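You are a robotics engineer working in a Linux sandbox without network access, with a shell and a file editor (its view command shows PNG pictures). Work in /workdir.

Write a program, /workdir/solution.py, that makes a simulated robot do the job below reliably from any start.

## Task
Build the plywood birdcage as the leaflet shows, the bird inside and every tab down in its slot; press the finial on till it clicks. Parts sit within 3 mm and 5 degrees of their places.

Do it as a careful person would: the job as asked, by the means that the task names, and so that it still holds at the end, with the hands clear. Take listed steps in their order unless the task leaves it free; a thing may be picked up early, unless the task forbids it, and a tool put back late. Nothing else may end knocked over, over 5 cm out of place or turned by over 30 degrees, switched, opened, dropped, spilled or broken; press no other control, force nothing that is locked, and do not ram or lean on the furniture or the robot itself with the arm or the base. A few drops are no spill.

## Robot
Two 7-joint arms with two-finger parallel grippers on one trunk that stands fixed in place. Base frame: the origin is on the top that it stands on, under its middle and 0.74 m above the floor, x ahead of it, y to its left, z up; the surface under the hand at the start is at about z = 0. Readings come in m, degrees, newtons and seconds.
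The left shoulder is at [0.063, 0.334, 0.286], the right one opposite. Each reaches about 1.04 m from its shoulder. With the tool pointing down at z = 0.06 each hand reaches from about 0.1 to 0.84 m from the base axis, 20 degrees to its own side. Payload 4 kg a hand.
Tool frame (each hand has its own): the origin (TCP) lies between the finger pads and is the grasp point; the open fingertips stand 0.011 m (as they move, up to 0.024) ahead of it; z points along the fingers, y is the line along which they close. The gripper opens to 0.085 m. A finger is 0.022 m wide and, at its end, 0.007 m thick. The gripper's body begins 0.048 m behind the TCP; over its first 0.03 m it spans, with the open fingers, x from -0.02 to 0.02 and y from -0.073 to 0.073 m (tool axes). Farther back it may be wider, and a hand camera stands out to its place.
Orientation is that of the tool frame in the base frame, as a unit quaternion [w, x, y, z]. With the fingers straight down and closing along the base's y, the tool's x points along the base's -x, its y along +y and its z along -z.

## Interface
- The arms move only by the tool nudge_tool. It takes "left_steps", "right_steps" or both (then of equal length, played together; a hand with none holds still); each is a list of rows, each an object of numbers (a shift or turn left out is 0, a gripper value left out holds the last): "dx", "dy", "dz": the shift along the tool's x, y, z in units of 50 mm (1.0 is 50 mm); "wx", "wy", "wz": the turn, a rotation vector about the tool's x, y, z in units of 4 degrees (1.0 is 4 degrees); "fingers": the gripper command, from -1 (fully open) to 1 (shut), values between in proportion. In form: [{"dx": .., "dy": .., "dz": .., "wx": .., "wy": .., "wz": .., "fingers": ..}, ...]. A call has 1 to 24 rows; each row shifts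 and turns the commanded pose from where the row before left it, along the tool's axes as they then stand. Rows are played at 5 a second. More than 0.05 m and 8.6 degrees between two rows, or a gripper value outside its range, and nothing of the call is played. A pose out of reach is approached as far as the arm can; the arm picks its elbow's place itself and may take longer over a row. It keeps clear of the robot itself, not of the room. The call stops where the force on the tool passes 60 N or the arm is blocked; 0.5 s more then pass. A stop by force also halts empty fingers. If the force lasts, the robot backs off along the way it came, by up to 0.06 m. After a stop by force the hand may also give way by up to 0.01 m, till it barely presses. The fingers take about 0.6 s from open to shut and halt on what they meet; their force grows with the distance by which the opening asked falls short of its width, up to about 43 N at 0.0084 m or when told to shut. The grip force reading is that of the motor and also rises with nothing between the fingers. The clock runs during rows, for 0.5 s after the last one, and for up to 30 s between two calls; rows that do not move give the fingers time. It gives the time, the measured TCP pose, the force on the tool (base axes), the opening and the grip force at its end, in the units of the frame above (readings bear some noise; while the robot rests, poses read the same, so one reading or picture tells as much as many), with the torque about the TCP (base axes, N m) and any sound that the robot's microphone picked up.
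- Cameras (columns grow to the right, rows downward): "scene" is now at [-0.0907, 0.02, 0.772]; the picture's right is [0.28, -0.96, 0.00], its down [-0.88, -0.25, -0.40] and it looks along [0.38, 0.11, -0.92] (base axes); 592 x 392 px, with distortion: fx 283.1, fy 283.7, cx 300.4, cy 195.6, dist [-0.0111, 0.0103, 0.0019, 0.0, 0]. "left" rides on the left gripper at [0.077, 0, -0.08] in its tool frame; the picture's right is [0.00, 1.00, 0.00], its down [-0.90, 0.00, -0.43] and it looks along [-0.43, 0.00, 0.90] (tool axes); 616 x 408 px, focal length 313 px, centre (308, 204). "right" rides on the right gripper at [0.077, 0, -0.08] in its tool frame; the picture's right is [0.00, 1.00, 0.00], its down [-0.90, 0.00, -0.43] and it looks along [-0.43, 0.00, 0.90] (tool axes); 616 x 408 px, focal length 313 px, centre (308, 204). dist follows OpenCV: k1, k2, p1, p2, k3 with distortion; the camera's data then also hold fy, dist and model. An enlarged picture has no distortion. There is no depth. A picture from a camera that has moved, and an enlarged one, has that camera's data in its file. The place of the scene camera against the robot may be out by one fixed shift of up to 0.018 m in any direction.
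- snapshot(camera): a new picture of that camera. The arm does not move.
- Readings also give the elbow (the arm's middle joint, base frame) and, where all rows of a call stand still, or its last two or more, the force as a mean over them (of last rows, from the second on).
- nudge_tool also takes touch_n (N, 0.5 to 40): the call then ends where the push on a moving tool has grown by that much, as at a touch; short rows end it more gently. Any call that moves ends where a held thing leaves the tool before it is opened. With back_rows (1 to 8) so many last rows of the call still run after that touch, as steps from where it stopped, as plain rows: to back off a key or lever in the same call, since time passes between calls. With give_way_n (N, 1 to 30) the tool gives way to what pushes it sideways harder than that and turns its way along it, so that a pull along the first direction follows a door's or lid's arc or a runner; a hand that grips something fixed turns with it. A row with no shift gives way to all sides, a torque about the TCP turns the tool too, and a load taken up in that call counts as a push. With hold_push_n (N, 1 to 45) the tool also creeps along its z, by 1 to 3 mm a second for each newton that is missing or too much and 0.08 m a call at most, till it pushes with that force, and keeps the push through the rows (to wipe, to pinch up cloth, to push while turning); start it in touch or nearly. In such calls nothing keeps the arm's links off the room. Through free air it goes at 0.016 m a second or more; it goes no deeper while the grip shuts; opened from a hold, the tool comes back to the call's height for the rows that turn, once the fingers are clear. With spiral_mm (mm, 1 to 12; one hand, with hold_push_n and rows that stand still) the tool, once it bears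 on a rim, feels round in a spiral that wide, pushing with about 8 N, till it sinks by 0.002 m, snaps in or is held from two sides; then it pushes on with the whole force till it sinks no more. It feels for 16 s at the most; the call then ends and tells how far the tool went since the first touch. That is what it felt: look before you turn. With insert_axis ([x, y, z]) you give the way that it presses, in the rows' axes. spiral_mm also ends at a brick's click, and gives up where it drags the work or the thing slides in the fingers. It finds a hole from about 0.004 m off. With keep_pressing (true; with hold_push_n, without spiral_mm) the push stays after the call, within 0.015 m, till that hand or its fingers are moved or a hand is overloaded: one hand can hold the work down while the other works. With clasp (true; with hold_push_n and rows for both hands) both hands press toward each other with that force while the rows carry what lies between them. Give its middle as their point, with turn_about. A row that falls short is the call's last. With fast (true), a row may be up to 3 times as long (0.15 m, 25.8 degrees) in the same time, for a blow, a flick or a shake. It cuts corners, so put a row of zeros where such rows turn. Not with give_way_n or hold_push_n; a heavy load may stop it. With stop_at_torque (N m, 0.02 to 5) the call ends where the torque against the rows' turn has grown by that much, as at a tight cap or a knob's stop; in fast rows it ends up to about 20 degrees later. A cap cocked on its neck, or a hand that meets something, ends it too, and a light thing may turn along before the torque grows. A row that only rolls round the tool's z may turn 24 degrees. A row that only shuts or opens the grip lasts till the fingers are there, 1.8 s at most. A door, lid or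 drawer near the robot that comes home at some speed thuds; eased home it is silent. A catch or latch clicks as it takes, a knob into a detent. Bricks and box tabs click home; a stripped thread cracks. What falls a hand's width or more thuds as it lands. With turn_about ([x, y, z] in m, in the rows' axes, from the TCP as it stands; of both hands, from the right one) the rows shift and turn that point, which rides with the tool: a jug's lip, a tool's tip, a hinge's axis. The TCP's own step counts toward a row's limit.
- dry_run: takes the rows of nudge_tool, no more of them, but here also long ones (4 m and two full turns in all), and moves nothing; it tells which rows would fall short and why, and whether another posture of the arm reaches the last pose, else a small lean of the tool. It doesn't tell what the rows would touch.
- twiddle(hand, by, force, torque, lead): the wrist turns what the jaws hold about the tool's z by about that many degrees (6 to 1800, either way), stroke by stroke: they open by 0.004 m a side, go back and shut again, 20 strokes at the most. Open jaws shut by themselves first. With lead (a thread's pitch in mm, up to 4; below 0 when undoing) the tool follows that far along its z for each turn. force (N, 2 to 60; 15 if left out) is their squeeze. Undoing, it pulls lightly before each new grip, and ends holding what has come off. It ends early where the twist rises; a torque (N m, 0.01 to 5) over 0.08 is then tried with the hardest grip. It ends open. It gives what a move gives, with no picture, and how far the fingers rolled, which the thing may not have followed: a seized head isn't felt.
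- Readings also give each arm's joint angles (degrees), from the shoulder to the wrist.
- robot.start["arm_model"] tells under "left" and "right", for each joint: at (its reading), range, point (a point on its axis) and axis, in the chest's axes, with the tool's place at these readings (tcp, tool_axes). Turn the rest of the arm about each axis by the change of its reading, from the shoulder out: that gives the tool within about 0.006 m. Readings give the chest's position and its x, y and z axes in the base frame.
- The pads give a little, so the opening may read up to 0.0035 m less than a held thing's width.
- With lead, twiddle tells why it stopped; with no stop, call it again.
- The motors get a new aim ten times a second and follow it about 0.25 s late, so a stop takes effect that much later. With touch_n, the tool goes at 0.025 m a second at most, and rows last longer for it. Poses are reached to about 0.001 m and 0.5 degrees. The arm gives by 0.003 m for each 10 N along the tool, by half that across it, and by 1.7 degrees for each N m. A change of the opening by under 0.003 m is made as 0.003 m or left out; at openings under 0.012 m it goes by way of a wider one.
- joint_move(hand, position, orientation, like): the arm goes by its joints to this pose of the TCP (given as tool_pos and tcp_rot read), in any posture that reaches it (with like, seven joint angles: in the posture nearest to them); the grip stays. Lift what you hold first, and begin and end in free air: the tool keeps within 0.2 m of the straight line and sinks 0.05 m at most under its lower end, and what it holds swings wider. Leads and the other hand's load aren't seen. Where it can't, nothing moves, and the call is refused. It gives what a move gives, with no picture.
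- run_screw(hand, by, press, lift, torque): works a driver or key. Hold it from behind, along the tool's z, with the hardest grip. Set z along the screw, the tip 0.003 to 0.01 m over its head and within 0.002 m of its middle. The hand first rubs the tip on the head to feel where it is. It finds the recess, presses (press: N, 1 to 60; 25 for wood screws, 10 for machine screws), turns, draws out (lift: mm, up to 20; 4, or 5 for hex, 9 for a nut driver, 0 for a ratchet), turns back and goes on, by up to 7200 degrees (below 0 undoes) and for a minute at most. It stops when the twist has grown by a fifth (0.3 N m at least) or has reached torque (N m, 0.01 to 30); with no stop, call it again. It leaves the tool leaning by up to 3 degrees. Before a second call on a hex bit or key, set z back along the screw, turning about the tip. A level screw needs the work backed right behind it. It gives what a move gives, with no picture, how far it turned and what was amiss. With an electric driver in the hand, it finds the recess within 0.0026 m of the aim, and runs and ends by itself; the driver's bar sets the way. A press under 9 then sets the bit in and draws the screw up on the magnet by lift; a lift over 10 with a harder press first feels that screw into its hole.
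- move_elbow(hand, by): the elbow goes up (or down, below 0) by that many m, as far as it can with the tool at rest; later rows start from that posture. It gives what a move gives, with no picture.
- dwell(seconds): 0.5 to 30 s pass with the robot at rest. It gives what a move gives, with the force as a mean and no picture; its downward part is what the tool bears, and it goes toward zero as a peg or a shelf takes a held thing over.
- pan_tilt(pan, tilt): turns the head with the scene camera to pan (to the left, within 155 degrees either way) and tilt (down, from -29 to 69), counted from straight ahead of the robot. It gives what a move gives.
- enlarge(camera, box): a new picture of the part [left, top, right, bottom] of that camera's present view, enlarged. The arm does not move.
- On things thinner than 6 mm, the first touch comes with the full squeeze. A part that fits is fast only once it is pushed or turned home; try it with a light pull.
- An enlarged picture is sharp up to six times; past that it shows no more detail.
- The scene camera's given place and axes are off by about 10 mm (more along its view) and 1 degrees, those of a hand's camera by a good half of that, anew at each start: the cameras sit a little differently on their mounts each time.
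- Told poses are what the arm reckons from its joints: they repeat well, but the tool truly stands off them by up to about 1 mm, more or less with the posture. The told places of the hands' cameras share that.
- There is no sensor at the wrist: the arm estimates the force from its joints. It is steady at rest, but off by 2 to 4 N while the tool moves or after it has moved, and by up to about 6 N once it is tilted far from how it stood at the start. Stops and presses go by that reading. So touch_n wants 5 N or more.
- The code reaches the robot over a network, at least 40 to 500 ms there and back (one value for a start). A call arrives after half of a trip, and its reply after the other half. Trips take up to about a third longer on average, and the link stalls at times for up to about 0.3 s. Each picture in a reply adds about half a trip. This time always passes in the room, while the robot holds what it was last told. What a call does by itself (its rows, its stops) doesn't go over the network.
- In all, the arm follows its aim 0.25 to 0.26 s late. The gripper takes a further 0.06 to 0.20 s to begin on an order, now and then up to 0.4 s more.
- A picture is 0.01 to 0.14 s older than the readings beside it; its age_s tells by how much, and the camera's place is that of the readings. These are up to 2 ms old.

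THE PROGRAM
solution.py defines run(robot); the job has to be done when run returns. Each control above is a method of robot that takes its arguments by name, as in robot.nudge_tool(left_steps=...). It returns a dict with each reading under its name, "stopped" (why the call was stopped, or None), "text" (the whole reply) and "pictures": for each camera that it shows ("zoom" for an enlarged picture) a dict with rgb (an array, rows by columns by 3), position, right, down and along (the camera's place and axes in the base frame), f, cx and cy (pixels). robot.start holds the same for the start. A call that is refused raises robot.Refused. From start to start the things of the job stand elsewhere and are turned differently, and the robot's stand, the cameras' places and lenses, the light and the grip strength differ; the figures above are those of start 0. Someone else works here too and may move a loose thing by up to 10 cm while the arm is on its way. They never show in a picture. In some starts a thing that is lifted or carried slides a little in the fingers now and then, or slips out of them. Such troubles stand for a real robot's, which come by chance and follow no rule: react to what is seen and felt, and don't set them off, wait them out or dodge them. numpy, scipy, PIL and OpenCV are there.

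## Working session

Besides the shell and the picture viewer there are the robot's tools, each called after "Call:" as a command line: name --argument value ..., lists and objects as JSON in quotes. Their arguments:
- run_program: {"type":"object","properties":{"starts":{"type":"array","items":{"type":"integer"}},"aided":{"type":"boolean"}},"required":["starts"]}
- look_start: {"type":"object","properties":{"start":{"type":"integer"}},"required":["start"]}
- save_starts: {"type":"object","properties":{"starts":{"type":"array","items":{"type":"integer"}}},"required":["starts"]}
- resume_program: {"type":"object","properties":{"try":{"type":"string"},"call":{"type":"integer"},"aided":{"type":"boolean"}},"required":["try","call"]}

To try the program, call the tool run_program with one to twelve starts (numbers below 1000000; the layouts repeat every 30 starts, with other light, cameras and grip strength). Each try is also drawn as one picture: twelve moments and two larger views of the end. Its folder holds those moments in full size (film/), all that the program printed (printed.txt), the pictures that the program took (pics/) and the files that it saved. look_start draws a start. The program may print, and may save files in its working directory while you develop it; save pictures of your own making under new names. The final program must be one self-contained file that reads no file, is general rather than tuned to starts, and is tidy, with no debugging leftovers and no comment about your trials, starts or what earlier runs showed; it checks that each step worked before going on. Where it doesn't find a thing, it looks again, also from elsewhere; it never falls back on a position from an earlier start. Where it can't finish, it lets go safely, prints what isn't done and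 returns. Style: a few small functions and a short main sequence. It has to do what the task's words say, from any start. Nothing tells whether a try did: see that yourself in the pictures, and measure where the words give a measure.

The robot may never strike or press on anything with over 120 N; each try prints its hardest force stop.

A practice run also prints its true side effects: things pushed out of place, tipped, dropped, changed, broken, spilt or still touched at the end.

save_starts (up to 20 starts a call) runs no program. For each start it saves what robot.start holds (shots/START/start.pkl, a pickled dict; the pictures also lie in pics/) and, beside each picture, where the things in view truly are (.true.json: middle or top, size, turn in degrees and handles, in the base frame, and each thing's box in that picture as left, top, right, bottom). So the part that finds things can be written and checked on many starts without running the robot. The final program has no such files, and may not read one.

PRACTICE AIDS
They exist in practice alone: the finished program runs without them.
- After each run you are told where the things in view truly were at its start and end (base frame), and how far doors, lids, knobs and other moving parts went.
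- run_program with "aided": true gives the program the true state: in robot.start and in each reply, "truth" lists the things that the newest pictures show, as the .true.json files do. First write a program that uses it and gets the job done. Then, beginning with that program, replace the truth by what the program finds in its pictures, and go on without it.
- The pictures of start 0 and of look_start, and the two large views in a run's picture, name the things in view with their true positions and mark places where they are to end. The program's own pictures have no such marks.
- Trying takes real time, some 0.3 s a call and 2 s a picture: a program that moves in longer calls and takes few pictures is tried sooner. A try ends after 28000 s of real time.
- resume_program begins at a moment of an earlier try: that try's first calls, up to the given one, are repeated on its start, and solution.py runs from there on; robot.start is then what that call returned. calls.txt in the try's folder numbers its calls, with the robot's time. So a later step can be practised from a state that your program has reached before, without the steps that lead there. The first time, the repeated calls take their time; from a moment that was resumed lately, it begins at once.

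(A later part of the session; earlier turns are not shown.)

View /workdir/pics/a.png

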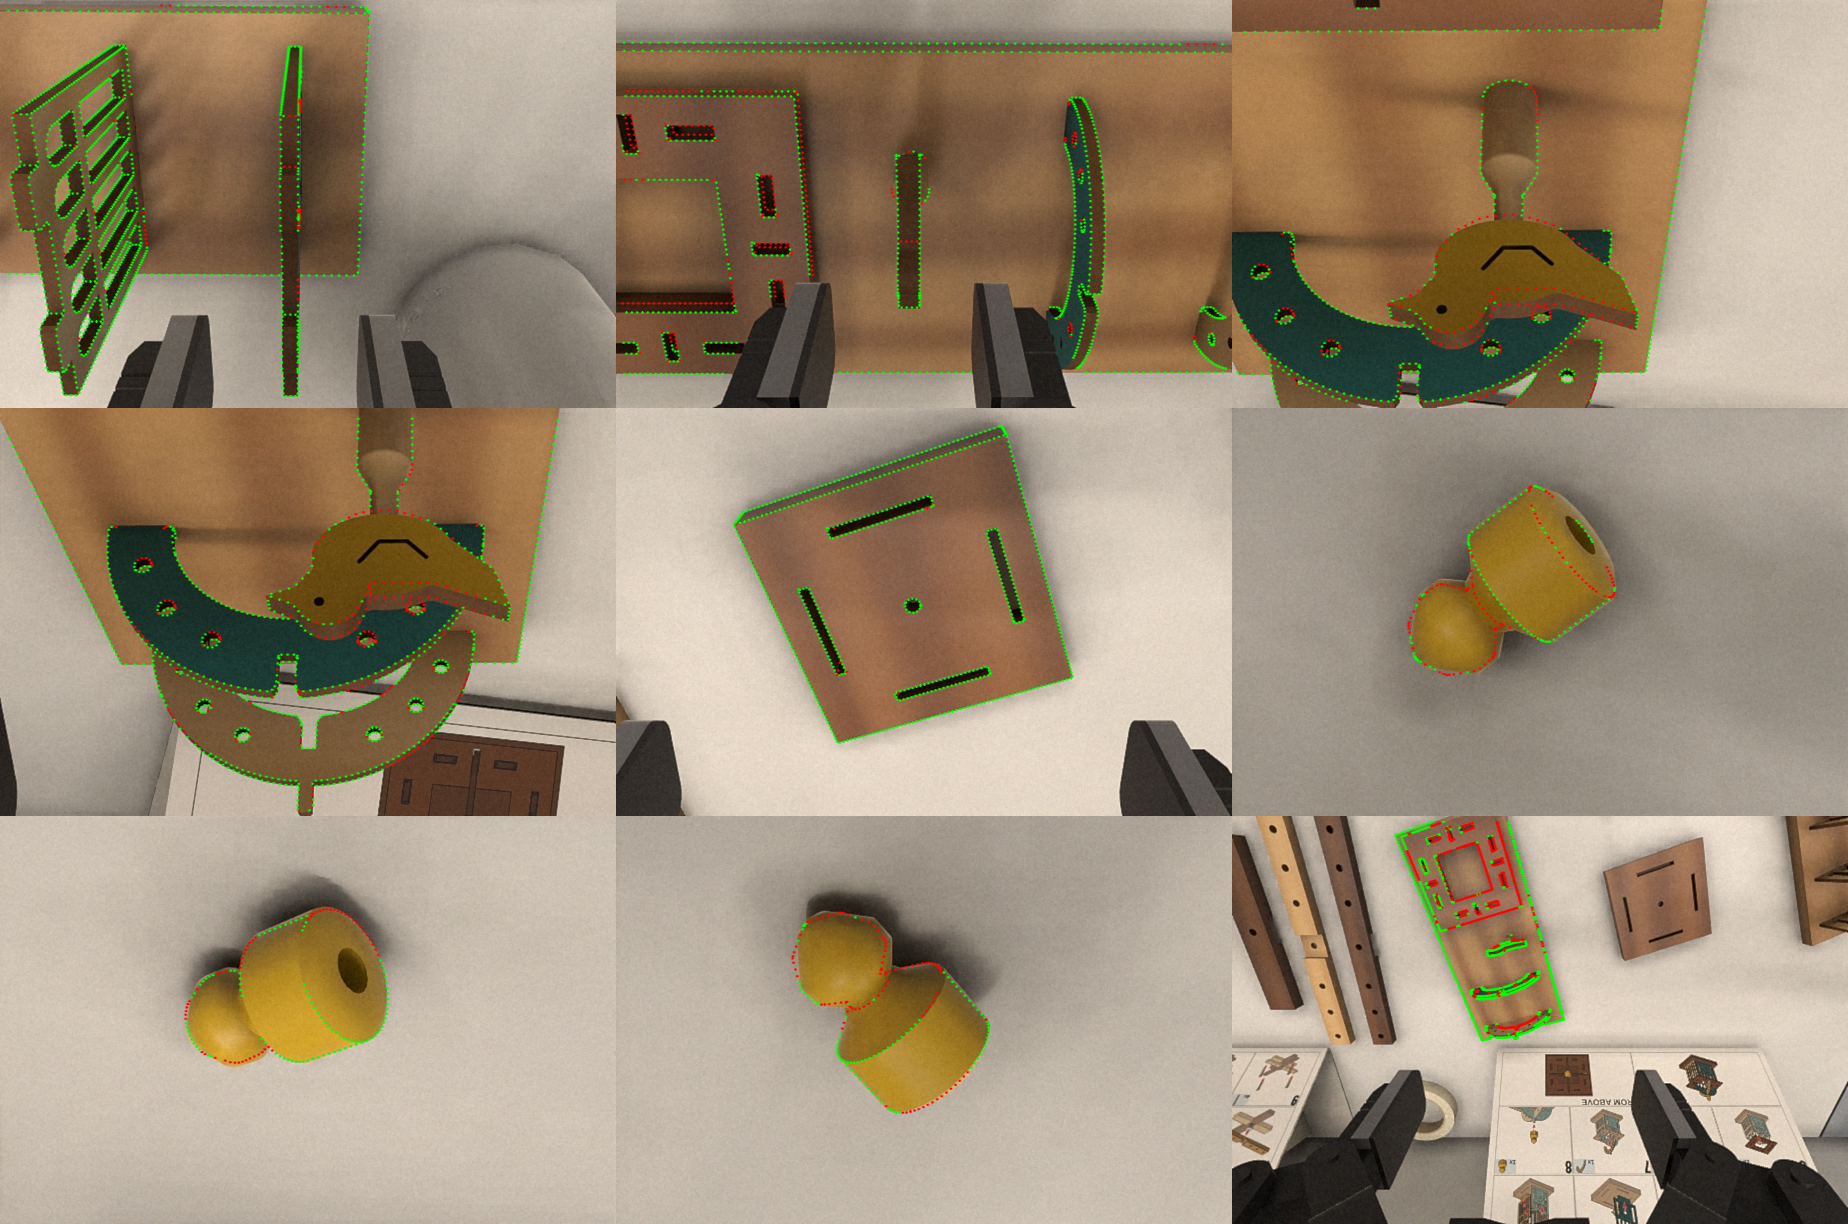

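```bash
cd /workdir; ls; ls dev runs; cat dev/s1.py
```

```text
cal.pkl
dev
pics
runs
shots
solution.py
start0
tab.py
dev:
cal1.py
ex1.py
kin.py
meas.py
meas2.py
mont.py
mot.py
mot2.py
ov.py
s1.py
sl.py
t1.py
vis.py

runs:
003_start1
004_start0
005_start0
006_start0
007_start0
008_start1
008_start2
008_start3
009_start1
010_start10
010_start2
010_start3
010_start5
010_start6
010_start7
010_start8
010_start9
"""Builds the plywood birdcage: bird, door, three sides, roof frame, two arches and the finial.

Every part has a small 3-D model.  The cameras find a part by matching the model's edges to a
picture; a hand looks again just before each grip and each insertion, and after letting go.
Poses are 4x4 matrices in the base frame; lengths are in metres unless marked as millimetres.
"""
import itertools

import cv2
import numpy as np
from scipy.ndimage import gaussian_filter1d
from scipy.optimize import least_squares
from scipy.spatial.transform import Rotation

MM, DEG = 1e-3, np.pi / 180
inv, norm = np.linalg.inv, np.linalg.norm


class Trouble(Exception):
    """A step did not work."""


# ---------------------------------------------------------------- poses

def motion(v):
    """The pose for a shift v[:3] and a rotation vector v[3:]; v may be a stack of such."""
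    v = np.asarray(v, float)
    T = np.zeros(v.shape[:-1] + (4, 4))
    T[..., :3, :3] = Rotation.from_rotvec(v[..., 3:]).as_matrix()
    T[..., :3, 3], T[..., 3, 3] = v[..., :3], 1
    return T


def amount(T):
    """The shift and rotation vector of a pose."""
    return np.r_[T[:3, 3], Rotation.from_matrix(T[:3, :3]).as_rotvec()]


def shift(x=0.0, y=0.0, z=0.0):
    return motion([x, y, z, 0, 0, 0])


def turn(x=0.0, y=0.0, z=0.0):
    """A rotation, in degrees."""
    return motion([0, 0, 0, x * DEG, y * DEG, z * DEG])


def spread(x=0.0, y=0.0, z=0.0, rx=0.0, ry=0.0, rz=0.0):
    """Six amounts of motion, given in millimetres and degrees."""
    return np.array([x * MM, y * MM, z * MM, rx * DEG, ry * DEG, rz * DEG])


def apply(T, points):
    return points @ T[:3, :3].T + T[:3, 3]


def unit(v):
    return v / (norm(v, axis=-1, keepdims=True) + 1e-12)


def heading(v):
    return np.arctan2(v[1], v[0]) / DEG


DOWN = turn(y=180)      # fingers straight down, closing along y
UPRIGHT = turn(x=90)    # stands a drawing in the xy plane up in the xz plane


# ---------------------------------------------------------------- models of the parts (millimetres)

TABLE, DARK, PALE, PLY = (205, 203, 198), (130, 90, 70), (175, 130, 82), (185, 150, 95)
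BURNT, HOLE, TEAL, YELLOW, BLACK = (100, 68, 44), (35, 27, 22), (38, 120, 115), (205, 155, 25), (45, 45, 45)


def box(w, h, x=0.0, y=0.0):
    return np.array([(-w, -h), (w, -h), (w, h), (-w, h)]) / 2 + (x, y)


def arc(a, b, start, end, n, x=0.0, y=0.0):
    t = np.linspace(start, end, n) * DEG
    return np.c_[x + a * np.cos(t), y + b * np.sin(t)]


def disc(r, x=0.0, y=0.0):
    return arc(r, r, 0, 330, 12, x, y)


def mirrored(*pieces):
    """A whole outline from its right half, which is drawn from the bottom up."""
    half = np.vstack(pieces)
    return np.vstack([half, half[::-1] * (-1, 1)])


def fourfold(*loops):
    return [loop @ turn(z=a)[:2, :2].T for a in (0, 90, 180, 270) for loop in loops]


def plate(outline, holes, low, high, colour, rim, inside=None, frame=np.eye(4)):
    """The faces of a cut sheet, each as (loops, colour). Outlines run anticlockwise."""
    def lift(loop, z):
        return apply(frame, np.c_[loop, np.full(len(loop), z)] * MM)
    loops = [np.asarray(outline, float)] + [hole[::-1] for hole in holes]
    faces = [([lift(loop, high) for loop in loops], colour), ([lift(loop[::-1], low) for loop in loops], colour)]
    for k, loop in enumerate(loops):
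        a, b = lift(loop, low), lift(loop, high)
        faces += [([np.array([a[i - 1], a[i], b[i], b[i - 1]])], inside if k and inside else rim)
                  for i in range(len(loop))]
    return faces


def lathe(profile, colour):
    """The faces of a turned part, from (radius, height) pairs that run from the bottom up."""
    rings = [np.c_[arc(r, r, 0, 345, 24), np.full(24, z)] * MM for r, z in profile]
    faces = [([rings[0][::-1]], colour), ([rings[-1]], colour)]
    return faces + [([np.array([a[i - 1], a[i], b[i], b[i - 1]])], colour)
                    for a, b in zip(rings, rings[1:]) for i in range(24)]


class Shape:
    """Faces to draw, and points along their edges to look for in a picture."""

    def __init__(self, faces, spacing=2 * MM):
        self.loops = [loops for loops, _ in faces]
        self.colour = np.array([colour for _, colour in faces], float)
        self.corner = np.array([loops[0][0] for loops in self.loops])
        self.normal = unit(np.array([np.cross(loops[0], np.roll(loops[0], -1, 0)).sum(0) * 1e6
                                     for loops in self.loops]))
        edges = {}
        for face, loops in enumerate(self.loops):
            for loop in loops:
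                for a, b in zip(loop, np.roll(loop, -1, 0)):
                    edges.setdefault(frozenset(map(tuple, np.round([a, b], 6))), [a, b]).append(face)
        rows = []
        for a, b, *sides in edges.values():
            n = int(norm(b - a) / spacing) + 1
            rows += [[*(a + (b - a) * (i + 0.5) / n), *unit(b - a), sides[0], sides[-1]] for i in range(n)]
        rows = np.array(rows)
        self.point, self.along, self.sides = rows[:, :3], rows[:, 3:6], rows[:, 6:].astype(int)
        self.low, self.high = self.point.min(0), self.point.max(0)


def wall_shape(colour, lower_windows):
    outline = mirrored([(20.5, -13), (22, -11.5), (22, 0), (39, 0), (39, 90), (27, 90), (27, 95.8),
                        (25.8, 97), (14.2, 97), (13, 95.8), (13, 90)])
    holes = [np.vstack([[(x - 5, 62), (x + 5, 62)], arc(5, 5, 0, 180, 5, x, 79)]) for x in range(-28, 29, 14)]
    holes += [box(10, 48, x, 32) for x in lower_windows]
    return Shape(plate(outline, holes, -2, 2, colour, BURNT, frame=UPRIGHT))


def arch_shape(colour, under, crown):
    foot = [(35.5, 0), (35.5, -3.8), (36.7, -5), (46.3, -5), (47.5, -3.8), (47.5, 0)]
    outline = mirrored(under, arc(33, 28, 80, 0, 11), foot, arc(50, 48, 0, 82, 14), crown)
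    holes = [disc(2.25, side * x, z) for side in (-1, 1) for x, z in ((19.4, 33.8), (31.7, 24.7), (39.4, 11.9))]
    return Shape(plate(outline, holes, -2, 2, colour, BURNT, frame=UPRIGHT))


def gripper_shape(gap):
    """A generous outline of the two fingers; it hides whatever lies behind them."""
    g, tip = gap / 2 / MM, fingertip(gap) / MM
    pad = [(g, tip - 38), (g + 7.5, tip - 38), (g + 7.5, tip), (g, tip)]
    link = [(g + 1, -50), (72, -50), (g + 32, tip - 52), (g + 15, tip - 30), (g + 13, tip - 5), (g + 1, tip - 5)]
    frames = [turn(z=a) @ UPRIGHT for a in (90, -90)]
    return Shape([face for frame in frames for outline, half in ((pad, 11.5), (link, 10))
                  for face in plate(outline, [], -half, half, BLACK, BLACK, frame=frame)], spacing=1)


def fingertip(gap):
    """How far the fingertips stand ahead of the TCP at this opening."""
    return -0.0329 + np.sqrt(0.0571 ** 2 - (gap / 2 - 0.0051) ** 2)


BIRD_OUTLINE = [(-2, 33), (5, 33.7), (10.5, 37), (13.8, 42), (14.2, 47.5), (17.6, 51.5), (22.7, 53.3), (17.6, 55.3),
                (15, 58.5), (10.5, 60), (6, 58.3), (3.5, 54), (2.5, 50.5), (-3, 50.5), (-10, 50.5), (-25, 56),
                (-22.2, 47.5), (-16, 42), (-10, 36)]
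FINIAL_PROFILE = [(3, 0), (8.8, 1.5), (8.8, 11.5), (3.2, 15.5), (3.2, 17), (6, 19.5), (6.2, 22), (4.5, 25.5), (0.5, 28)]
LEAFLET_LEAN = 35.0
SHAPES = {
    "plinth": Shape(plate(box(116, 116), fourfold(box(45, 4.6, 0, 42)) + [disc(3.5)], 0, 18, DARK, BURNT, HOLE)
                    + plate(box(110, 110), [], 1, 4, HOLE, HOLE)),
    "stand": Shape(plate(box(100, 230), [], 0, 18, PALE, PALE), 3 * MM),
    "board": Shape(plate(box(130, 285), [], 0, 14, PALE, PALE), 3 * MM),
    "leaflet": Shape(plate(box(420, 323, 0, 161.5), [], -3, 0, (235, 235, 230), BLACK, frame=turn(x=90 - LEAFLET_LEAN)),
                     5 * MM),
    "door": wall_shape(TEAL, (-28, 28)),
    "side": wall_shape(PLY, range(-28, 29, 14)),
    "roof frame": Shape(plate(box(108, 108), [box(52, 52)] + fourfold(box(15.2, 5, -20, 42), box(15.2, 5, 20, 42),
                                                                      box(4.6, 13, 0, 41.5)), 0, 6, DARK, BURNT, HOLE)),
    "slotted arch": arch_shape(TEAL, [(1, 28)], [(3.5, 47.9), (2.3, 46), (2.3, 38)]),
    "spiked arch": arch_shape(PLY, [(2.3, 38), (2.3, 30), (3.6, 27.8)], [(2, 48), (2, 56), (1, 57)]),
    "bird": Shape(plate(BIRD_OUTLINE, [], -3, 3, YELLOW, BURNT, frame=UPRIGHT)
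                  + lathe([(3, -9), (3, -0.1), (6, 0), (6, 20), (2.9, 26), (2.9, 34)], PLY)),
    "finial": Shape(lathe(FINIAL_PROFILE, YELLOW), 1 * MM),
}


class Thing:
    """A part as the program believes it to be: a shape, and its place on whatever carries it."""

    def __init__(self, name, base=None, local=np.eye(4), shape=None):
        self.name, self.base, self.local, self.shape = name, base, local, shape or SHAPES[name]

    @property
    def pose(self):
        return self.base.pose @ self.local if self.base else self.local

    @pose.setter
    def pose(self, T):
        self.local = inv(self.base.pose) @ T if self.base else T

    def put(self, base, pose):
        self.base = base
        self.pose = pose

    def rides_on(self, other):
        return self is other or (self.base is not None and self.base.rides_on(other))


# ---------------------------------------------------------------- seeing

class Picture:
    """One picture without distortion, and the pose of the camera that took it."""

    def __init__(self, data, correction=np.eye(4)):
        self.rgb = data["rgb"].astype(np.float32)
        self.f, self.centre = data["f"], np.array([data["cx"], data["cy"]])
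        self.told = camera_pose(data)
        self.pose = self.told @ correction

    def pixels(self, seen):
        """Pixels of points that are given in the camera's frame."""
        return self.centre + self.f * seen[..., :2] / np.maximum(seen[..., 2:], 1e-3)

    def on_plane(self, pixels, z):
        """Where the rays through these pixels meet the level z."""
        rays = np.c_[(pixels - self.centre) / self.f, np.ones(len(pixels))] @ self.pose[:3, :3].T
        return self.pose[:3, 3] + rays * ((z - self.pose[2, 3]) / rays[:, 2:])


def camera_pose(data):
    T = shift(*data["position"])
    T[:3, :3] = Rotation.from_matrix(np.c_[data["right"], data["down"], data["along"]]).as_matrix()
    return T


def sample(image, pixels, how=cv2.INTER_LINEAR):
    """Values of an image at an (m, n, 2) array of pixels."""
    return cv2.remap(image, pixels.astype(np.float32), None, how, borderMode=cv2.BORDER_REPLICATE)


def render(pic, things):
    """Flat colour, inverse depth and face number of each pixel, as the picture should show them."""
    h, w = pic.rgb.shape[:2]
    near, number = np.zeros((h, w), np.float32), np.zeros((h, w), np.float32)
    colours, firsts = [TABLE], []
    u, v = (np.arange(w) - pic.centre[0]) / pic.f, (np.arange(h) - pic.centre[1]) / pic.f
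    for thing in things:
        shape, T = thing.shape, inv(pic.pose) @ thing.pose
        normal = shape.normal @ T[:3, :3].T
        offset = (normal * apply(T, shape.corner)).sum(1)
        firsts.append(len(colours))
        colours += list(shape.colour * (0.62 + 0.38 * np.clip(shape.normal @ thing.pose[2, :3], -0.3, 1))[:, None])
        for face in np.flatnonzero(offset < -1e-5):
            loops = [pic.pixels(apply(T, loop)).clip(-3e4, 3e4) for loop in shape.loops[face]]
            x0, y0 = np.maximum(loops[0].min(0), 0).astype(int)
            x1, y1 = np.minimum(loops[0].max(0) + 2, (w, h)).astype(int)
            if x1 > x0 and y1 > y0:
                mask = np.zeros((y1 - y0, x1 - x0), np.uint8)
                cv2.fillPoly(mask, [np.round((loop - (x0, y0)) * 16).astype(np.int32) for loop in loops], 1, shift=4)
                a, b, c = normal[face] / offset[face]
                depths = apply(T, shape.loops[face][0])[:, 2]
                here = np.minimum(a * u[x0:x1] + b * v[y0:y1, None] + c, 1 / max(depths.min(), 1e-3))
                front = (mask > 0) & (here > near[y0:y1, x0:x1])
                near[y0:y1, x0:x1][front] = here[front]
                number[y0:y1, x0:x1][front] = firsts[-1] + face
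    return np.array(colours, np.float32)[number.astype(int)], near, number, firsts


def visible_edges(pic, things, wanted, gap=2.0):
    """Edge points of the wanted things that should show: base frame points, directions along the
    edge, and the step in colour between `gap` pixels on one side and on the other."""
    colour, near, number, firsts = render(pic, things)
    colour = cv2.GaussianBlur(colour, (0, 0), gap / 3)
    found = [np.zeros((0, 9))]
    for thing in wanted:
        shape, T = thing.shape, inv(pic.pose) @ thing.pose
        seen, normals = apply(T, shape.point), shape.normal[shape.sides] @ T[:3, :3].T
        facing = ((normals * seen[:, None]).sum(2) < 0).sum(1)
        crease = (normals[:, 0] * normals[:, 1]).sum(1) < 0.7
        at, across = edge_pixels(pic, seen, shape.along @ T[:3, :3].T)
        keep = ((facing == 1) | (facing == 2) & crease) & (seen[:, 2] > 0.02)
        keep &= (at > 5).all(1) & (at < np.array(pic.rgb.shape[1::-1]) - 6).all(1)
        sides = np.array([-1, 1])[:, None, None] * across
        own = sample(number, at + 1.5 * sides, cv2.INTER_NEAREST)[..., None] == shape.sides + firsts[things.index(thing)]
        free = sample(near, at + 1.5 * sides, cv2.INTER_NEAREST) * (seen[:, 2] - 3 * MM) < 1
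        step = np.diff(sample(colour, at + gap * sides), axis=0)[0]
        keep &= (own.any(2) | free).all(0) & (norm(step, axis=1) > 25)
        found.append(np.c_[apply(thing.pose, shape.point), shape.along @ thing.pose[:3, :3].T, step][keep])
    return np.split(np.vstack(found), 3, axis=1)


def edge_pixels(pic, seen, along):
    """Pixels of edge points given in the camera's frame, and the direction across the edge there."""
    at = pic.pixels(seen)
    tangent = unit(pic.pixels(seen + 1e-4 * along) - at)
    return at, np.c_[-tangent[:, 1], tangent[:, 0]]


def scan(pic, things, thing, span, tolerance, frame=None, wanted=None):
    """Tries a grid of motions of the thing, up to `span` in `frame`, and moves it to the one that
    suits the picture best. Returns how well that suits, at most 1."""
    frame = thing.pose if frame is None else frame
    gap = max(1.5, tolerance * pic.f / (inv(pic.pose) @ thing.pose)[2, 3])
    points, along, step = visible_edges(pic, things, wanted or [t for t in things if t.rides_on(thing)], gap)
    if len(points) < 10:
        return 0.0
    chosen = np.random.default_rng(0).permutation(len(points))[:250]
    points, along, step = points[chosen], along[chosen], step[chosen]
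    seen = apply(inv(pic.pose), points)
    across = np.c_[edge_pixels(pic, seen, along @ pic.pose[:3, :3])[1], np.zeros(len(seen))] * gap * seen[:, 2:] / pic.f
    probes = apply(inv(frame) @ pic.pose, np.vstack([seen - across, seen + across]))
    pitch = np.repeat([tolerance, tolerance / np.percentile(norm(probes, axis=1), 80)], 3)
    axes = [np.linspace(-s, s, 2 * int(np.ceil(s / p)) + 1) for s, p in zip(span, pitch)]
    grid = np.stack(np.meshgrid(*axes), -1).reshape(-1, 6)
    image, size = cv2.GaussianBlur(pic.rgb, (0, 0), gap / 3), norm(step, axis=1)
    probes, scores = np.c_[probes, np.ones(len(probes))].T.astype(np.float32), []
    for part in np.array_split(grid, len(grid) // 2000 + 1):
        moved = ((inv(pic.pose) @ frame @ motion(part))[:, :3].astype(np.float32) @ probes).transpose(0, 2, 1)
        a, b = np.split(sample(image, pic.pixels(moved)), 2, axis=1)
        match = np.einsum("hnc,nc->hn", b - a, (step / size[:, None] ** 2).astype(np.float32))
        scores.append(np.clip(match / 0.6, -0.5, 1) @ np.minimum(size, 80) / np.minimum(size, 80).sum())
    scores = np.concatenate(scores)
    thing.pose = frame @ motion(grid[scores.argmax()]) @ inv(frame) @ thing.pose
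    return scores.max()


def find_edges(pic, at, across, step, reach):
    """Offsets, along `across`, of the picture's edges that match the expected colour steps; NaN for none."""
    s = np.arange(-reach - 3, reach + 3.1, 0.5)
    line = at[:, None] + across[:, None] * s[:, None]
    beside = np.c_[across[:, 1], -across[:, 0]][:, None]
    profile = np.einsum("nsc,nc->ns", sum(sample(pic.rgb, line + k * beside) for k in (-1.5, 0, 1.5)) / 3, unit(step))
    slope = 2 * gaussian_filter1d(profile, 2.0, axis=1, order=1, mode="nearest")
    peak = (slope[:, 1:-1] >= slope[:, :-2]) & (slope[:, 1:-1] > slope[:, 2:]) & (np.abs(s[1:-1]) <= reach)
    merit = peak * np.minimum(slope[:, 1:-1], 0.3 * norm(step, axis=1)[:, None]) * (1 - 0.4 * (s[1:-1] / reach) ** 2)
    i, rows = merit.argmax(1) + 1, np.arange(len(at))
    a, b, c = slope[rows, i - 1], slope[rows, i], slope[rows, i + 1]
    offset = s[i] + 0.25 * (a - c) / np.minimum(a - 2 * b + c, -1e-6)
    return np.where(merit.max(1) > np.maximum(1.5, 0.035 * norm(step, axis=1)), offset, np.nan)


def fit(pic, things, thing, slack, reach=2 * MM, frame=None, wanted=None):
    """Moves the thing so that its edges lie on the picture's. `slack` is how far it may be expected
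    to move in `frame`, `reach` how far off an edge may be. Returns the share of edges that were found."""
    frame = thing.pose if frame is None else frame
    wanted = wanted or [t for t in things if t.rides_on(thing)]
    held, x = inv(frame) @ thing.pose, np.zeros(6)
    widest = max(3.0, reach * pic.f / (inv(pic.pose) @ thing.pose)[2, 3])
    for k, radius in enumerate(np.geomspace(widest, 2.5, 6)):
        if k % 2 == 0:
            points, along, step = visible_edges(pic, things, wanted)
            if len(points) < 12:
                return 0.0
            back = inv(frame @ motion(x))
            points, along = apply(back, points), along @ back[:3, :3].T
        T = inv(pic.pose) @ frame @ motion(x)
        seen = apply(T, points)
        at, across = edge_pixels(pic, seen, along @ T[:3, :3].T)
        offset = find_edges(pic, at, across, step, radius)
        good = np.isfinite(offset)
        pull = np.c_[across, -(across * seen[:, :2]).sum(1) / seen[:, 2]] * pic.f / seen[:, 2:] @ T[:3, :3]
        J, offset, dx = np.c_[pull, np.cross(points, pull)][good], offset[good], np.zeros(6)
        prior = 1 / np.maximum(slack, 1e-7) ** 2
        for scale in np.geomspace(radius, max(0.5, radius / 6), 5):
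            weight = 1 / (1 + ((offset - J @ dx) / scale) ** 2)
            dx = np.linalg.solve(J.T * weight @ J + np.diag(prior), J.T * weight @ offset - prior * x)
        x = amount(motion(x) @ motion(dx))
        thing.pose = frame @ motion(x) @ held
    return (np.abs(offset - J @ dx) < 1.2).sum() / len(points)
```

```bash
cd /workdir; cat dev/kin.py dev/mot.py dev/mot2.py dev/ov.py dev/t1.py dev/cal1.py dev/mont.py
```

```text
import numpy as np
from scipy.spatial.transform import Rotation as Rot
class Arm:
    def __init__(s,start,h):
        m=start['arm_model'][h]; c=np.array(start['chest position'])
        s.at=np.radians(m['at']); s.lim=np.radians(m['range']); s.pt=np.array(m['point'])+c
        s.ax=np.array(m['axis']); s.ax/=np.linalg.norm(s.ax,axis=1)[:,None]
        s.tcp=np.array(m['tcp'])+c; s.R=np.array(m['tool_axes']).T
    def fk(s,q):
        R=np.eye(3); t=np.zeros(3); P=[];A=[]
        Rs=Rot.from_rotvec(s.ax*(q-s.at)[:,None]).as_matrix()
        for i in range(7):
            P.append(R@s.pt[i]+t); A.append(R@s.ax[i])
            t=t+R@(s.pt[i]-Rs[i]@s.pt[i]); R=R@Rs[i]
        return R@s.tcp+t,R@s.R,np.array(P),np.array(A)
    def ik(s,p,R,q0,pref=None,it=60):
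        q=np.array(q0,float)
        for k in range(it):
            x,X,P,A=s.fk(q)
            e=np.r_[p-x,0.3*Rot.from_matrix(R@X.T).as_rotvec()]
            J=np.vstack([np.cross(A,x-P).T,0.3*A.T])
            Ji=J.T@np.linalg.inv(J@J.T+1e-4*np.eye(6))
            z=np.zeros(7); z[2]=-0.5*q[2]
            if k>it-10: z*=0
            d=Ji@e+(np.eye(7)-Ji@J)@z
            q=np.clip(q+d*min(1,0.4/np.abs(d).max()),s.lim[:,0],s.lim[:,1])
        return q,np.linalg.norm(e)
import numpy as np, cv2, pickle
from scipy.spatial.transform import Rotation as Rot

def quat2R(q): return Rot.from_quat([q[1],q[2],q[3],q[0]]).as_matrix()
def R2quat(R):
    q=Rot.from_matrix(R).as_quat(); return [q[3],q[0],q[1],q[2]]
def Rz(d): return Rot.from_euler('z',d,degrees=True).as_matrix()
def Ry(d): return Rot.from_euler('y',d,degrees=True).as_matrix()
def Rx(d): return Rot.from_euler('x',d,degrees=True).as_matrix()
DOWN=np.diag([-1.,1,-1])
class Bot:
    def __init__(s,robot):
        s.r=robot; s.last=robot.start; s.n=0
    def pose(s,h): return np.array(s.last[h+'_tool_pos']),quat2R(s.last[h+'_tcp_rot'])
    def rows(s,h,p1,R1,step=0.045,ang=8.0,fingers=None,n=None):
        p0,R0=s.pose(h)
        rv=Rot.from_matrix(R0.T@R1).as_rotvec()
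        n=n or max(1,int(np.ceil(max(np.linalg.norm(p1-p0)/step,np.degrees(np.linalg.norm(rv))/ang))))
        out=[]
        for i in range(n):
            R=R0@Rot.from_rotvec(rv*i/n).as_matrix()
            d=R.T@(p1-p0)/n/0.05; w=np.degrees(rv)/n/4
            row=dict(dx=d[0],dy=d[1],dz=d[2],wx=w[0],wy=w[1],wz=w[2])
            if fingers is not None: row['fingers']=fingers
            out.append({k:float(v) for k,v in row.items()})
        return out
    def move(s,h,p,R,step=0.045,fingers=None,**kw):
        p=np.array(p,float)
        rows=s.rows(h,p,R,step,fingers=fingers)
        for i in range(0,len(rows),24):
            s.last=s.r.nudge_tool(**{h+'_steps':rows[i:i+24]},**kw)
            if s.last['stopped']: print('STOP',s.last['stopped']); break
        q,Q=s.pose(h)
        print(h,'err mm',np.round((q-p)*1000,2),'deg',np.round(np.degrees(Rot.from_matrix(Q@R.T).as_rotvec()),2),'F',s.last[h+'_contact_force'],'J',s.last[h+'_joint angles'],list(s.last.get('pictures',{})))
        return s.last
CAMP=np.array([0.077,0,-0.08]); CAMR=np.array([[0,1,0],[-0.9029,0,-0.43],[-0.43,0,0.9029]]).T  # cols: right, down, along
def campose(target,dist,az,el,flip=False):
    """tool pose for camera looking at target from dist, heading az, looking el degrees below horizontal"""
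    R=Rz(az)@Ry(-(90-25.47-el))@DOWN
    if flip: R=R@Rot.from_rotvec(CAMR[:,2]*np.pi).as_matrix()
    c=np.array(target)-dist*(R@CAMR[:,2])
    return c-R@CAMP,R
def proj(pic,P):
    d=np.atleast_2d(P)-pic['position']
    z=d@pic['along']
    return np.stack([pic['cx']+pic['f']*(d@pic['right'])/z,pic['cy']+pic['f']*(d@pic['down'])/z],-1)
def save(name,pic):
    cv2.imwrite(name+'.png',pic['rgb'][...,::-1]); pickle.dump(pic,open(name+'.pkl','wb'))
def zoomat(b,h,P,rad,name):
    pic=b.r.snapshot(camera=h)['pictures'][h]
    save(name+'_w',pic)
    u,v=proj(pic,P)[0]; d=(np.array(P)-pic['position'])@pic['along']; r=pic['f']*rad/d
    box=[max(0,u-r*1.5),max(0,v-r),min(616,u+r*1.5),min(408,v+r)]
    r=b.r.enlarge(camera=h,box=[int(x) for x in box]); save(name,r['pictures']['zoom'])
def goto(b,h,p,R):
    a=Arm(b.r.start,h); p=np.array(p,float)
    best=None
    for j7 in (-2,0,2):
        q,e=a.ik(p,R,[0.5,0.4,0,1.6,0,1.1,j7])
        if best is None or e+0.01*abs(q[2])<best[0]: best=(e+0.01*abs(q[2]),q,e)
    t=b.last['clock']
    try:
        b.last=b.r.joint_move(hand=h,position=[float(x) for x in p],orientation=[float(x) for x in R2quat(R)],like=[float(x) for x in np.degrees(best[1])])
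    except b.r.Refused as ex:
        print('REFUSED',h,p,np.degrees(best[1]).round(),best[2],ex); return False
    q,Q=b.pose(h)
    print(h,'jm dt %.1f'%(b.last['clock']-t),b.last['stopped'],'err',np.round((q-p)*1000,2),np.round(np.degrees(Rot.from_matrix(Q@R.T).as_rotvec()),2),'want',np.degrees(best[1]).round(),'J',b.last[h+'_joint angles'])
    return True
def zoom(b,h,P,rad,name,cam=None):
    """one enlarged picture around P with the nominal mount"""
    p,R=b.pose(h); C=R@CAMR
    pic=dict(position=p+R@CAMP,right=C[:,0],down=C[:,1],along=C[:,2],f=b.r.start['pictures'][h]['f'],cx=308,cy=204)
    u,v=proj(pic,P)[0]; d=(np.array(P)-pic['position'])@pic['along']; r=pic['f']*rad/d
    box=[max(0,u-r*1.5),max(0,v-r),min(616,u+r*1.5),min(408,v+r)]
    r=b.r.enlarge(camera=h,box=[int(x) for x in box]); z=r['pictures']['zoom']
    z['tool']=(p,R); z['J']=b.last[h+'_joint angles']; z['box']=box; z['hand']=h; save(name,z)
    return z
def grip(b,h,v,n=1):
    b.last=b.r.nudge_tool(**{h+'_steps':[dict(fingers=v)]*n})
    print(h,'grip',v,'gap',b.last[h+'_finger_gap'],'f',b.last[h+'_finger_force'],'F',b.last[h+'_contact_force'],b.last['stopped'])
def overlay(pic, things, wanted):
    im = np.clip(pic.rgb[..., ::-1], 0, 255).astype(np.uint8).copy()
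    pts, along, step = visible_edges(pic, things, wanted)
    if len(pts):
        at, across = edge_pixels(pic, apply(inv(pic.pose), pts), along @ pic.pose[:3, :3])
        off = find_edges(pic, at, across, step, 2.5)
        for u, o in zip(at, off):
            cv2.circle(im, (int(u[0]*16), int(u[1]*16)), 10, (0,255,0) if abs(o) < 1.2 else (0,0,255), -1, cv2.LINE_AA, 4)
    return im
def show(T):
    return np.r_[T[:3,3]*1000, Rotation.from_matrix(T[:3,:3]).as_euler('xyz', degrees=True)].round(2).tolist()
import sys,pickle,time; sys.path.insert(0,'dev')
t0=time.time()
exec(open('dev/s1.py').read()); exec(open('dev/ov.py').read()); print('load',time.time()-t0)
from mont import mont
L=lambda n:pickle.load(open(n+'.pkl','rb'))
MR=motion(spread(4.377,-0.573,-13.3,-0.7,0.195,0.579))
stand=Thing('stand',None,shift(.261,.33)@turn(z=-63)); board=Thing('board',None,shift(.377,-.093)@turn(z=-74)); pl=Thing('plinth',None,shift(.333,.126)@turn(z=-162))
W=[stand,board,pl]+[Thing('side' if k else 'door',stand,shift(0,-.09+.06*k,.018)) for k in range(4)]
W+=[Thing('bird',board,shift(-.025,.0075,.014)),Thing('roof frame',board,shift(0,-.0825,.022)),Thing('slotted arch',board,shift(0,.0625,.014)),Thing('spiked arch',board,shift(0,.1225,.014))]
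fin=Thing('finial',None,shift(.223,.053,.008)@turn(z=-40)@turn(y=102)@shift(z=-.014))
ov=[]
for n,t,gap in(('007_start0/caged_pre',stand,.03),('007_start0/yellowb_pre',board,.03),('005_start0/bird',board,.085),('005_start0/arch',board,.085),('006_start0/cal_right0',pl,.085),('005_start0/fin',fin,.085),('005_start0/fin2',fin,.085),('005_start0/fin3',fin,.085),('007_start0/open_r',board,.085)):
    pic=Picture(L('runs/'+n),MR); tool=pic.told@inv(shift(.0755,-.0004,-.0794)@motion(np.r_[0,0,0,Rotation.from_matrix(np.array([[0,1,0],[-0.9029,0,-0.43],[-0.43,0,0.9029]]).T).as_rotvec()]))
    g=Thing('g',None,tool,gripper_shape(gap)); T=W+[g,fin]
    t0=time.time(); F=shift(*t.pose[:3,3])
    s=scan(pic,T,t,spread(15,15,0,0,0,5 if t is not fin else 60),2*MM,F); t1=time.time()
    q=fit(pic,T,t,spread(5,5,2,.3,.3,3) if t is not fin else spread(3,3,3,5,5,5))
    print(n,round(s,2),round(q,2),show(t.pose),round(t1-t0,2),round(time.time()-t1,2))
    ov.append(overlay(pic,T,[x for x in T if x.rides_on(t)]))
mont(ov,'pics/a.png',3,1)
import sys; sys.path.insert(0,'dev')
from vis import *; from mot import Rz,quat2R
from mont import mont
np.set_printoptions(precision=3,suppress=True,linewidth=150)
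def model(g):
    L,W,O,r=g; P=[];D=[];S=[]
    for k in range(4):
        p,d=samp(rect(0,O,L,W),0,lambda l:20 if l>0.01 else 1); R=Rz(90*k); P.append(p@R.T); D.append(d@R.T); S+=[1]*len(p)
    a=np.arange(16)/16*2*np.pi; P.append(np.stack([r*np.cos(a),r*np.sin(a),0*a],1)); D.append(np.stack([-np.sin(a),np.cos(a),0*a],1)); S+=[1]*16
    p,d=samp(rect(0,0,.116,.116),0,lambda l:30); P.append(p);D.append(d);S+=[0]*len(p)
    return np.vstack(P),np.vstack(D),np.array(S)
g=np.array([0.045,0.0046,0.042,0.0033])
run=sys.argv[1]; TP=T_(Rz(-162),[0.333,0.126,0.018])
res={}; ov=[]
for h in('right','left'):
  for k in range(10):
    try: pic=pickle.load(open(f'{run}/cal_{h}{k}.pkl','rb'))
    except: continue
    img=pic['rgb'].astype(float).mean(2); T=np.linalg.inv(camT(pic))@TP; gg=g.copy()
    for it,rng in enumerate((22,14,8,4,3,2)):
        P,D,S=model(gg); uv=pj(pic,ap(T,P)); t=pj(pic,ap(T,P+1e-4*D))-uv; t/=np.linalg.norm(t,axis=1)[:,None]; n=np.stack([-t[:,1],t[:,0]],1)
        d,b=search(pic,img,uv,n,rng); ok=(b>2)&((S==1)|(it>2)); tgt=uv+n*d[:,None]
        def f(x):
            P=model(gg+(x[6:] if it>3 else 0))[0]; return (((pj(pic,ap(T@V(x),P))-tgt)*n).sum(1))[ok]
        r=least_squares(f,np.zeros(10),loss='cauchy',f_scale=max(0.3,rng/6),x_scale=1e-3); T=T@V(r.x); gg+=r.x[6:]*(it>3)
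    W=camT(pic)@T
    print(h,k,'f',pic['f'],'g',gg*1000,'rms',np.median(np.abs(r.fun)).round(3),'pos',W[:3,3]*1000,'rot',Rot.from_matrix(W[:3,:3]).as_euler('xyz',degrees=True))
    Tt=T_(pic['tool'][1],pic['tool'][0]); M=np.linalg.inv(Tt)@camT(pic); 
    if k<3: print('    mount',M[:3,3]*1000,M[:3,2])
    res[h,k]=(pic,T)
    im=pic['rgb'][...,::-1].copy()
    for u in pj(pic,ap(T,model(gg)[0])): cv2.circle(im,(int(u[0]*16),int(u[1]*16)),12,(0,255,0),-1,cv2.LINE_AA,4)
    ov.append(im)
mont(ov[:4],'pics/a.png',2,1.2)
pickle.dump(res,open('cal.pkl','wb'))
for h in('right','left'):
    L=[v for k,v in res.items() if k[0]==h]
    def f(x):
        o=[]
        for pic,T in L:
            E=np.linalg.inv(TP@V(x[6:12]))@camT(pic)@V(x[:6])@T
            o+=list(E[:3,3]*1000)+list(Rot.from_matrix(E[:3,:3]).as_rotvec()*100)
        return np.array(o)
    r=least_squares(f,np.zeros(12)); print(h,'mount',r.x[:3]*1000,np.degrees(r.x[3:6]),'plinth',(TP@V(r.x[6:]))[:3,3]*1000,np.degrees(r.x[9:])); print(r.fun.reshape(-1,6)*[1,1,1,.573,.573,.573])
import cv2,numpy as np,sys
def mont(files,out,cols=2,scale=1.0,rot=False):
    ims=[]
    for f in files:
        im=cv2.imread(f) if isinstance(f,str) else f
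        if im is None: im=np.zeros((408,616,3),np.uint8)
        if rot: im=im[::-1,::-1].copy()
        c=np.zeros((408,616,3),np.uint8); 
        if im.shape[0]>408 or im.shape[1]>616:
            k=min(408/im.shape[0],616/im.shape[1]); im=cv2.resize(im,None,fx=k,fy=k,interpolation=cv2.INTER_AREA)
        c[:im.shape[0],:im.shape[1]]=im[:408,:616]
        if isinstance(f,str): cv2.putText(c,f.split('/')[-1],(3,14),0,0.5,(0,0,255),1)
        ims.append(c)
    while len(ims)%cols: ims.append(np.zeros_like(ims[0]))
    m=np.vstack([np.hstack(ims[i:i+cols]) for i in range(0,len(ims),cols)])
    cv2.imwrite(out,cv2.resize(m,None,fx=scale,fy=scale,interpolation=cv2.INTER_CUBIC if scale>1 else cv2.INTER_AREA))
if __name__=='__main__':
    a=sys.argv[1:]
    mont(a[4:],a[0],int(a[1]),float(a[2]),a[3]=='1')
```

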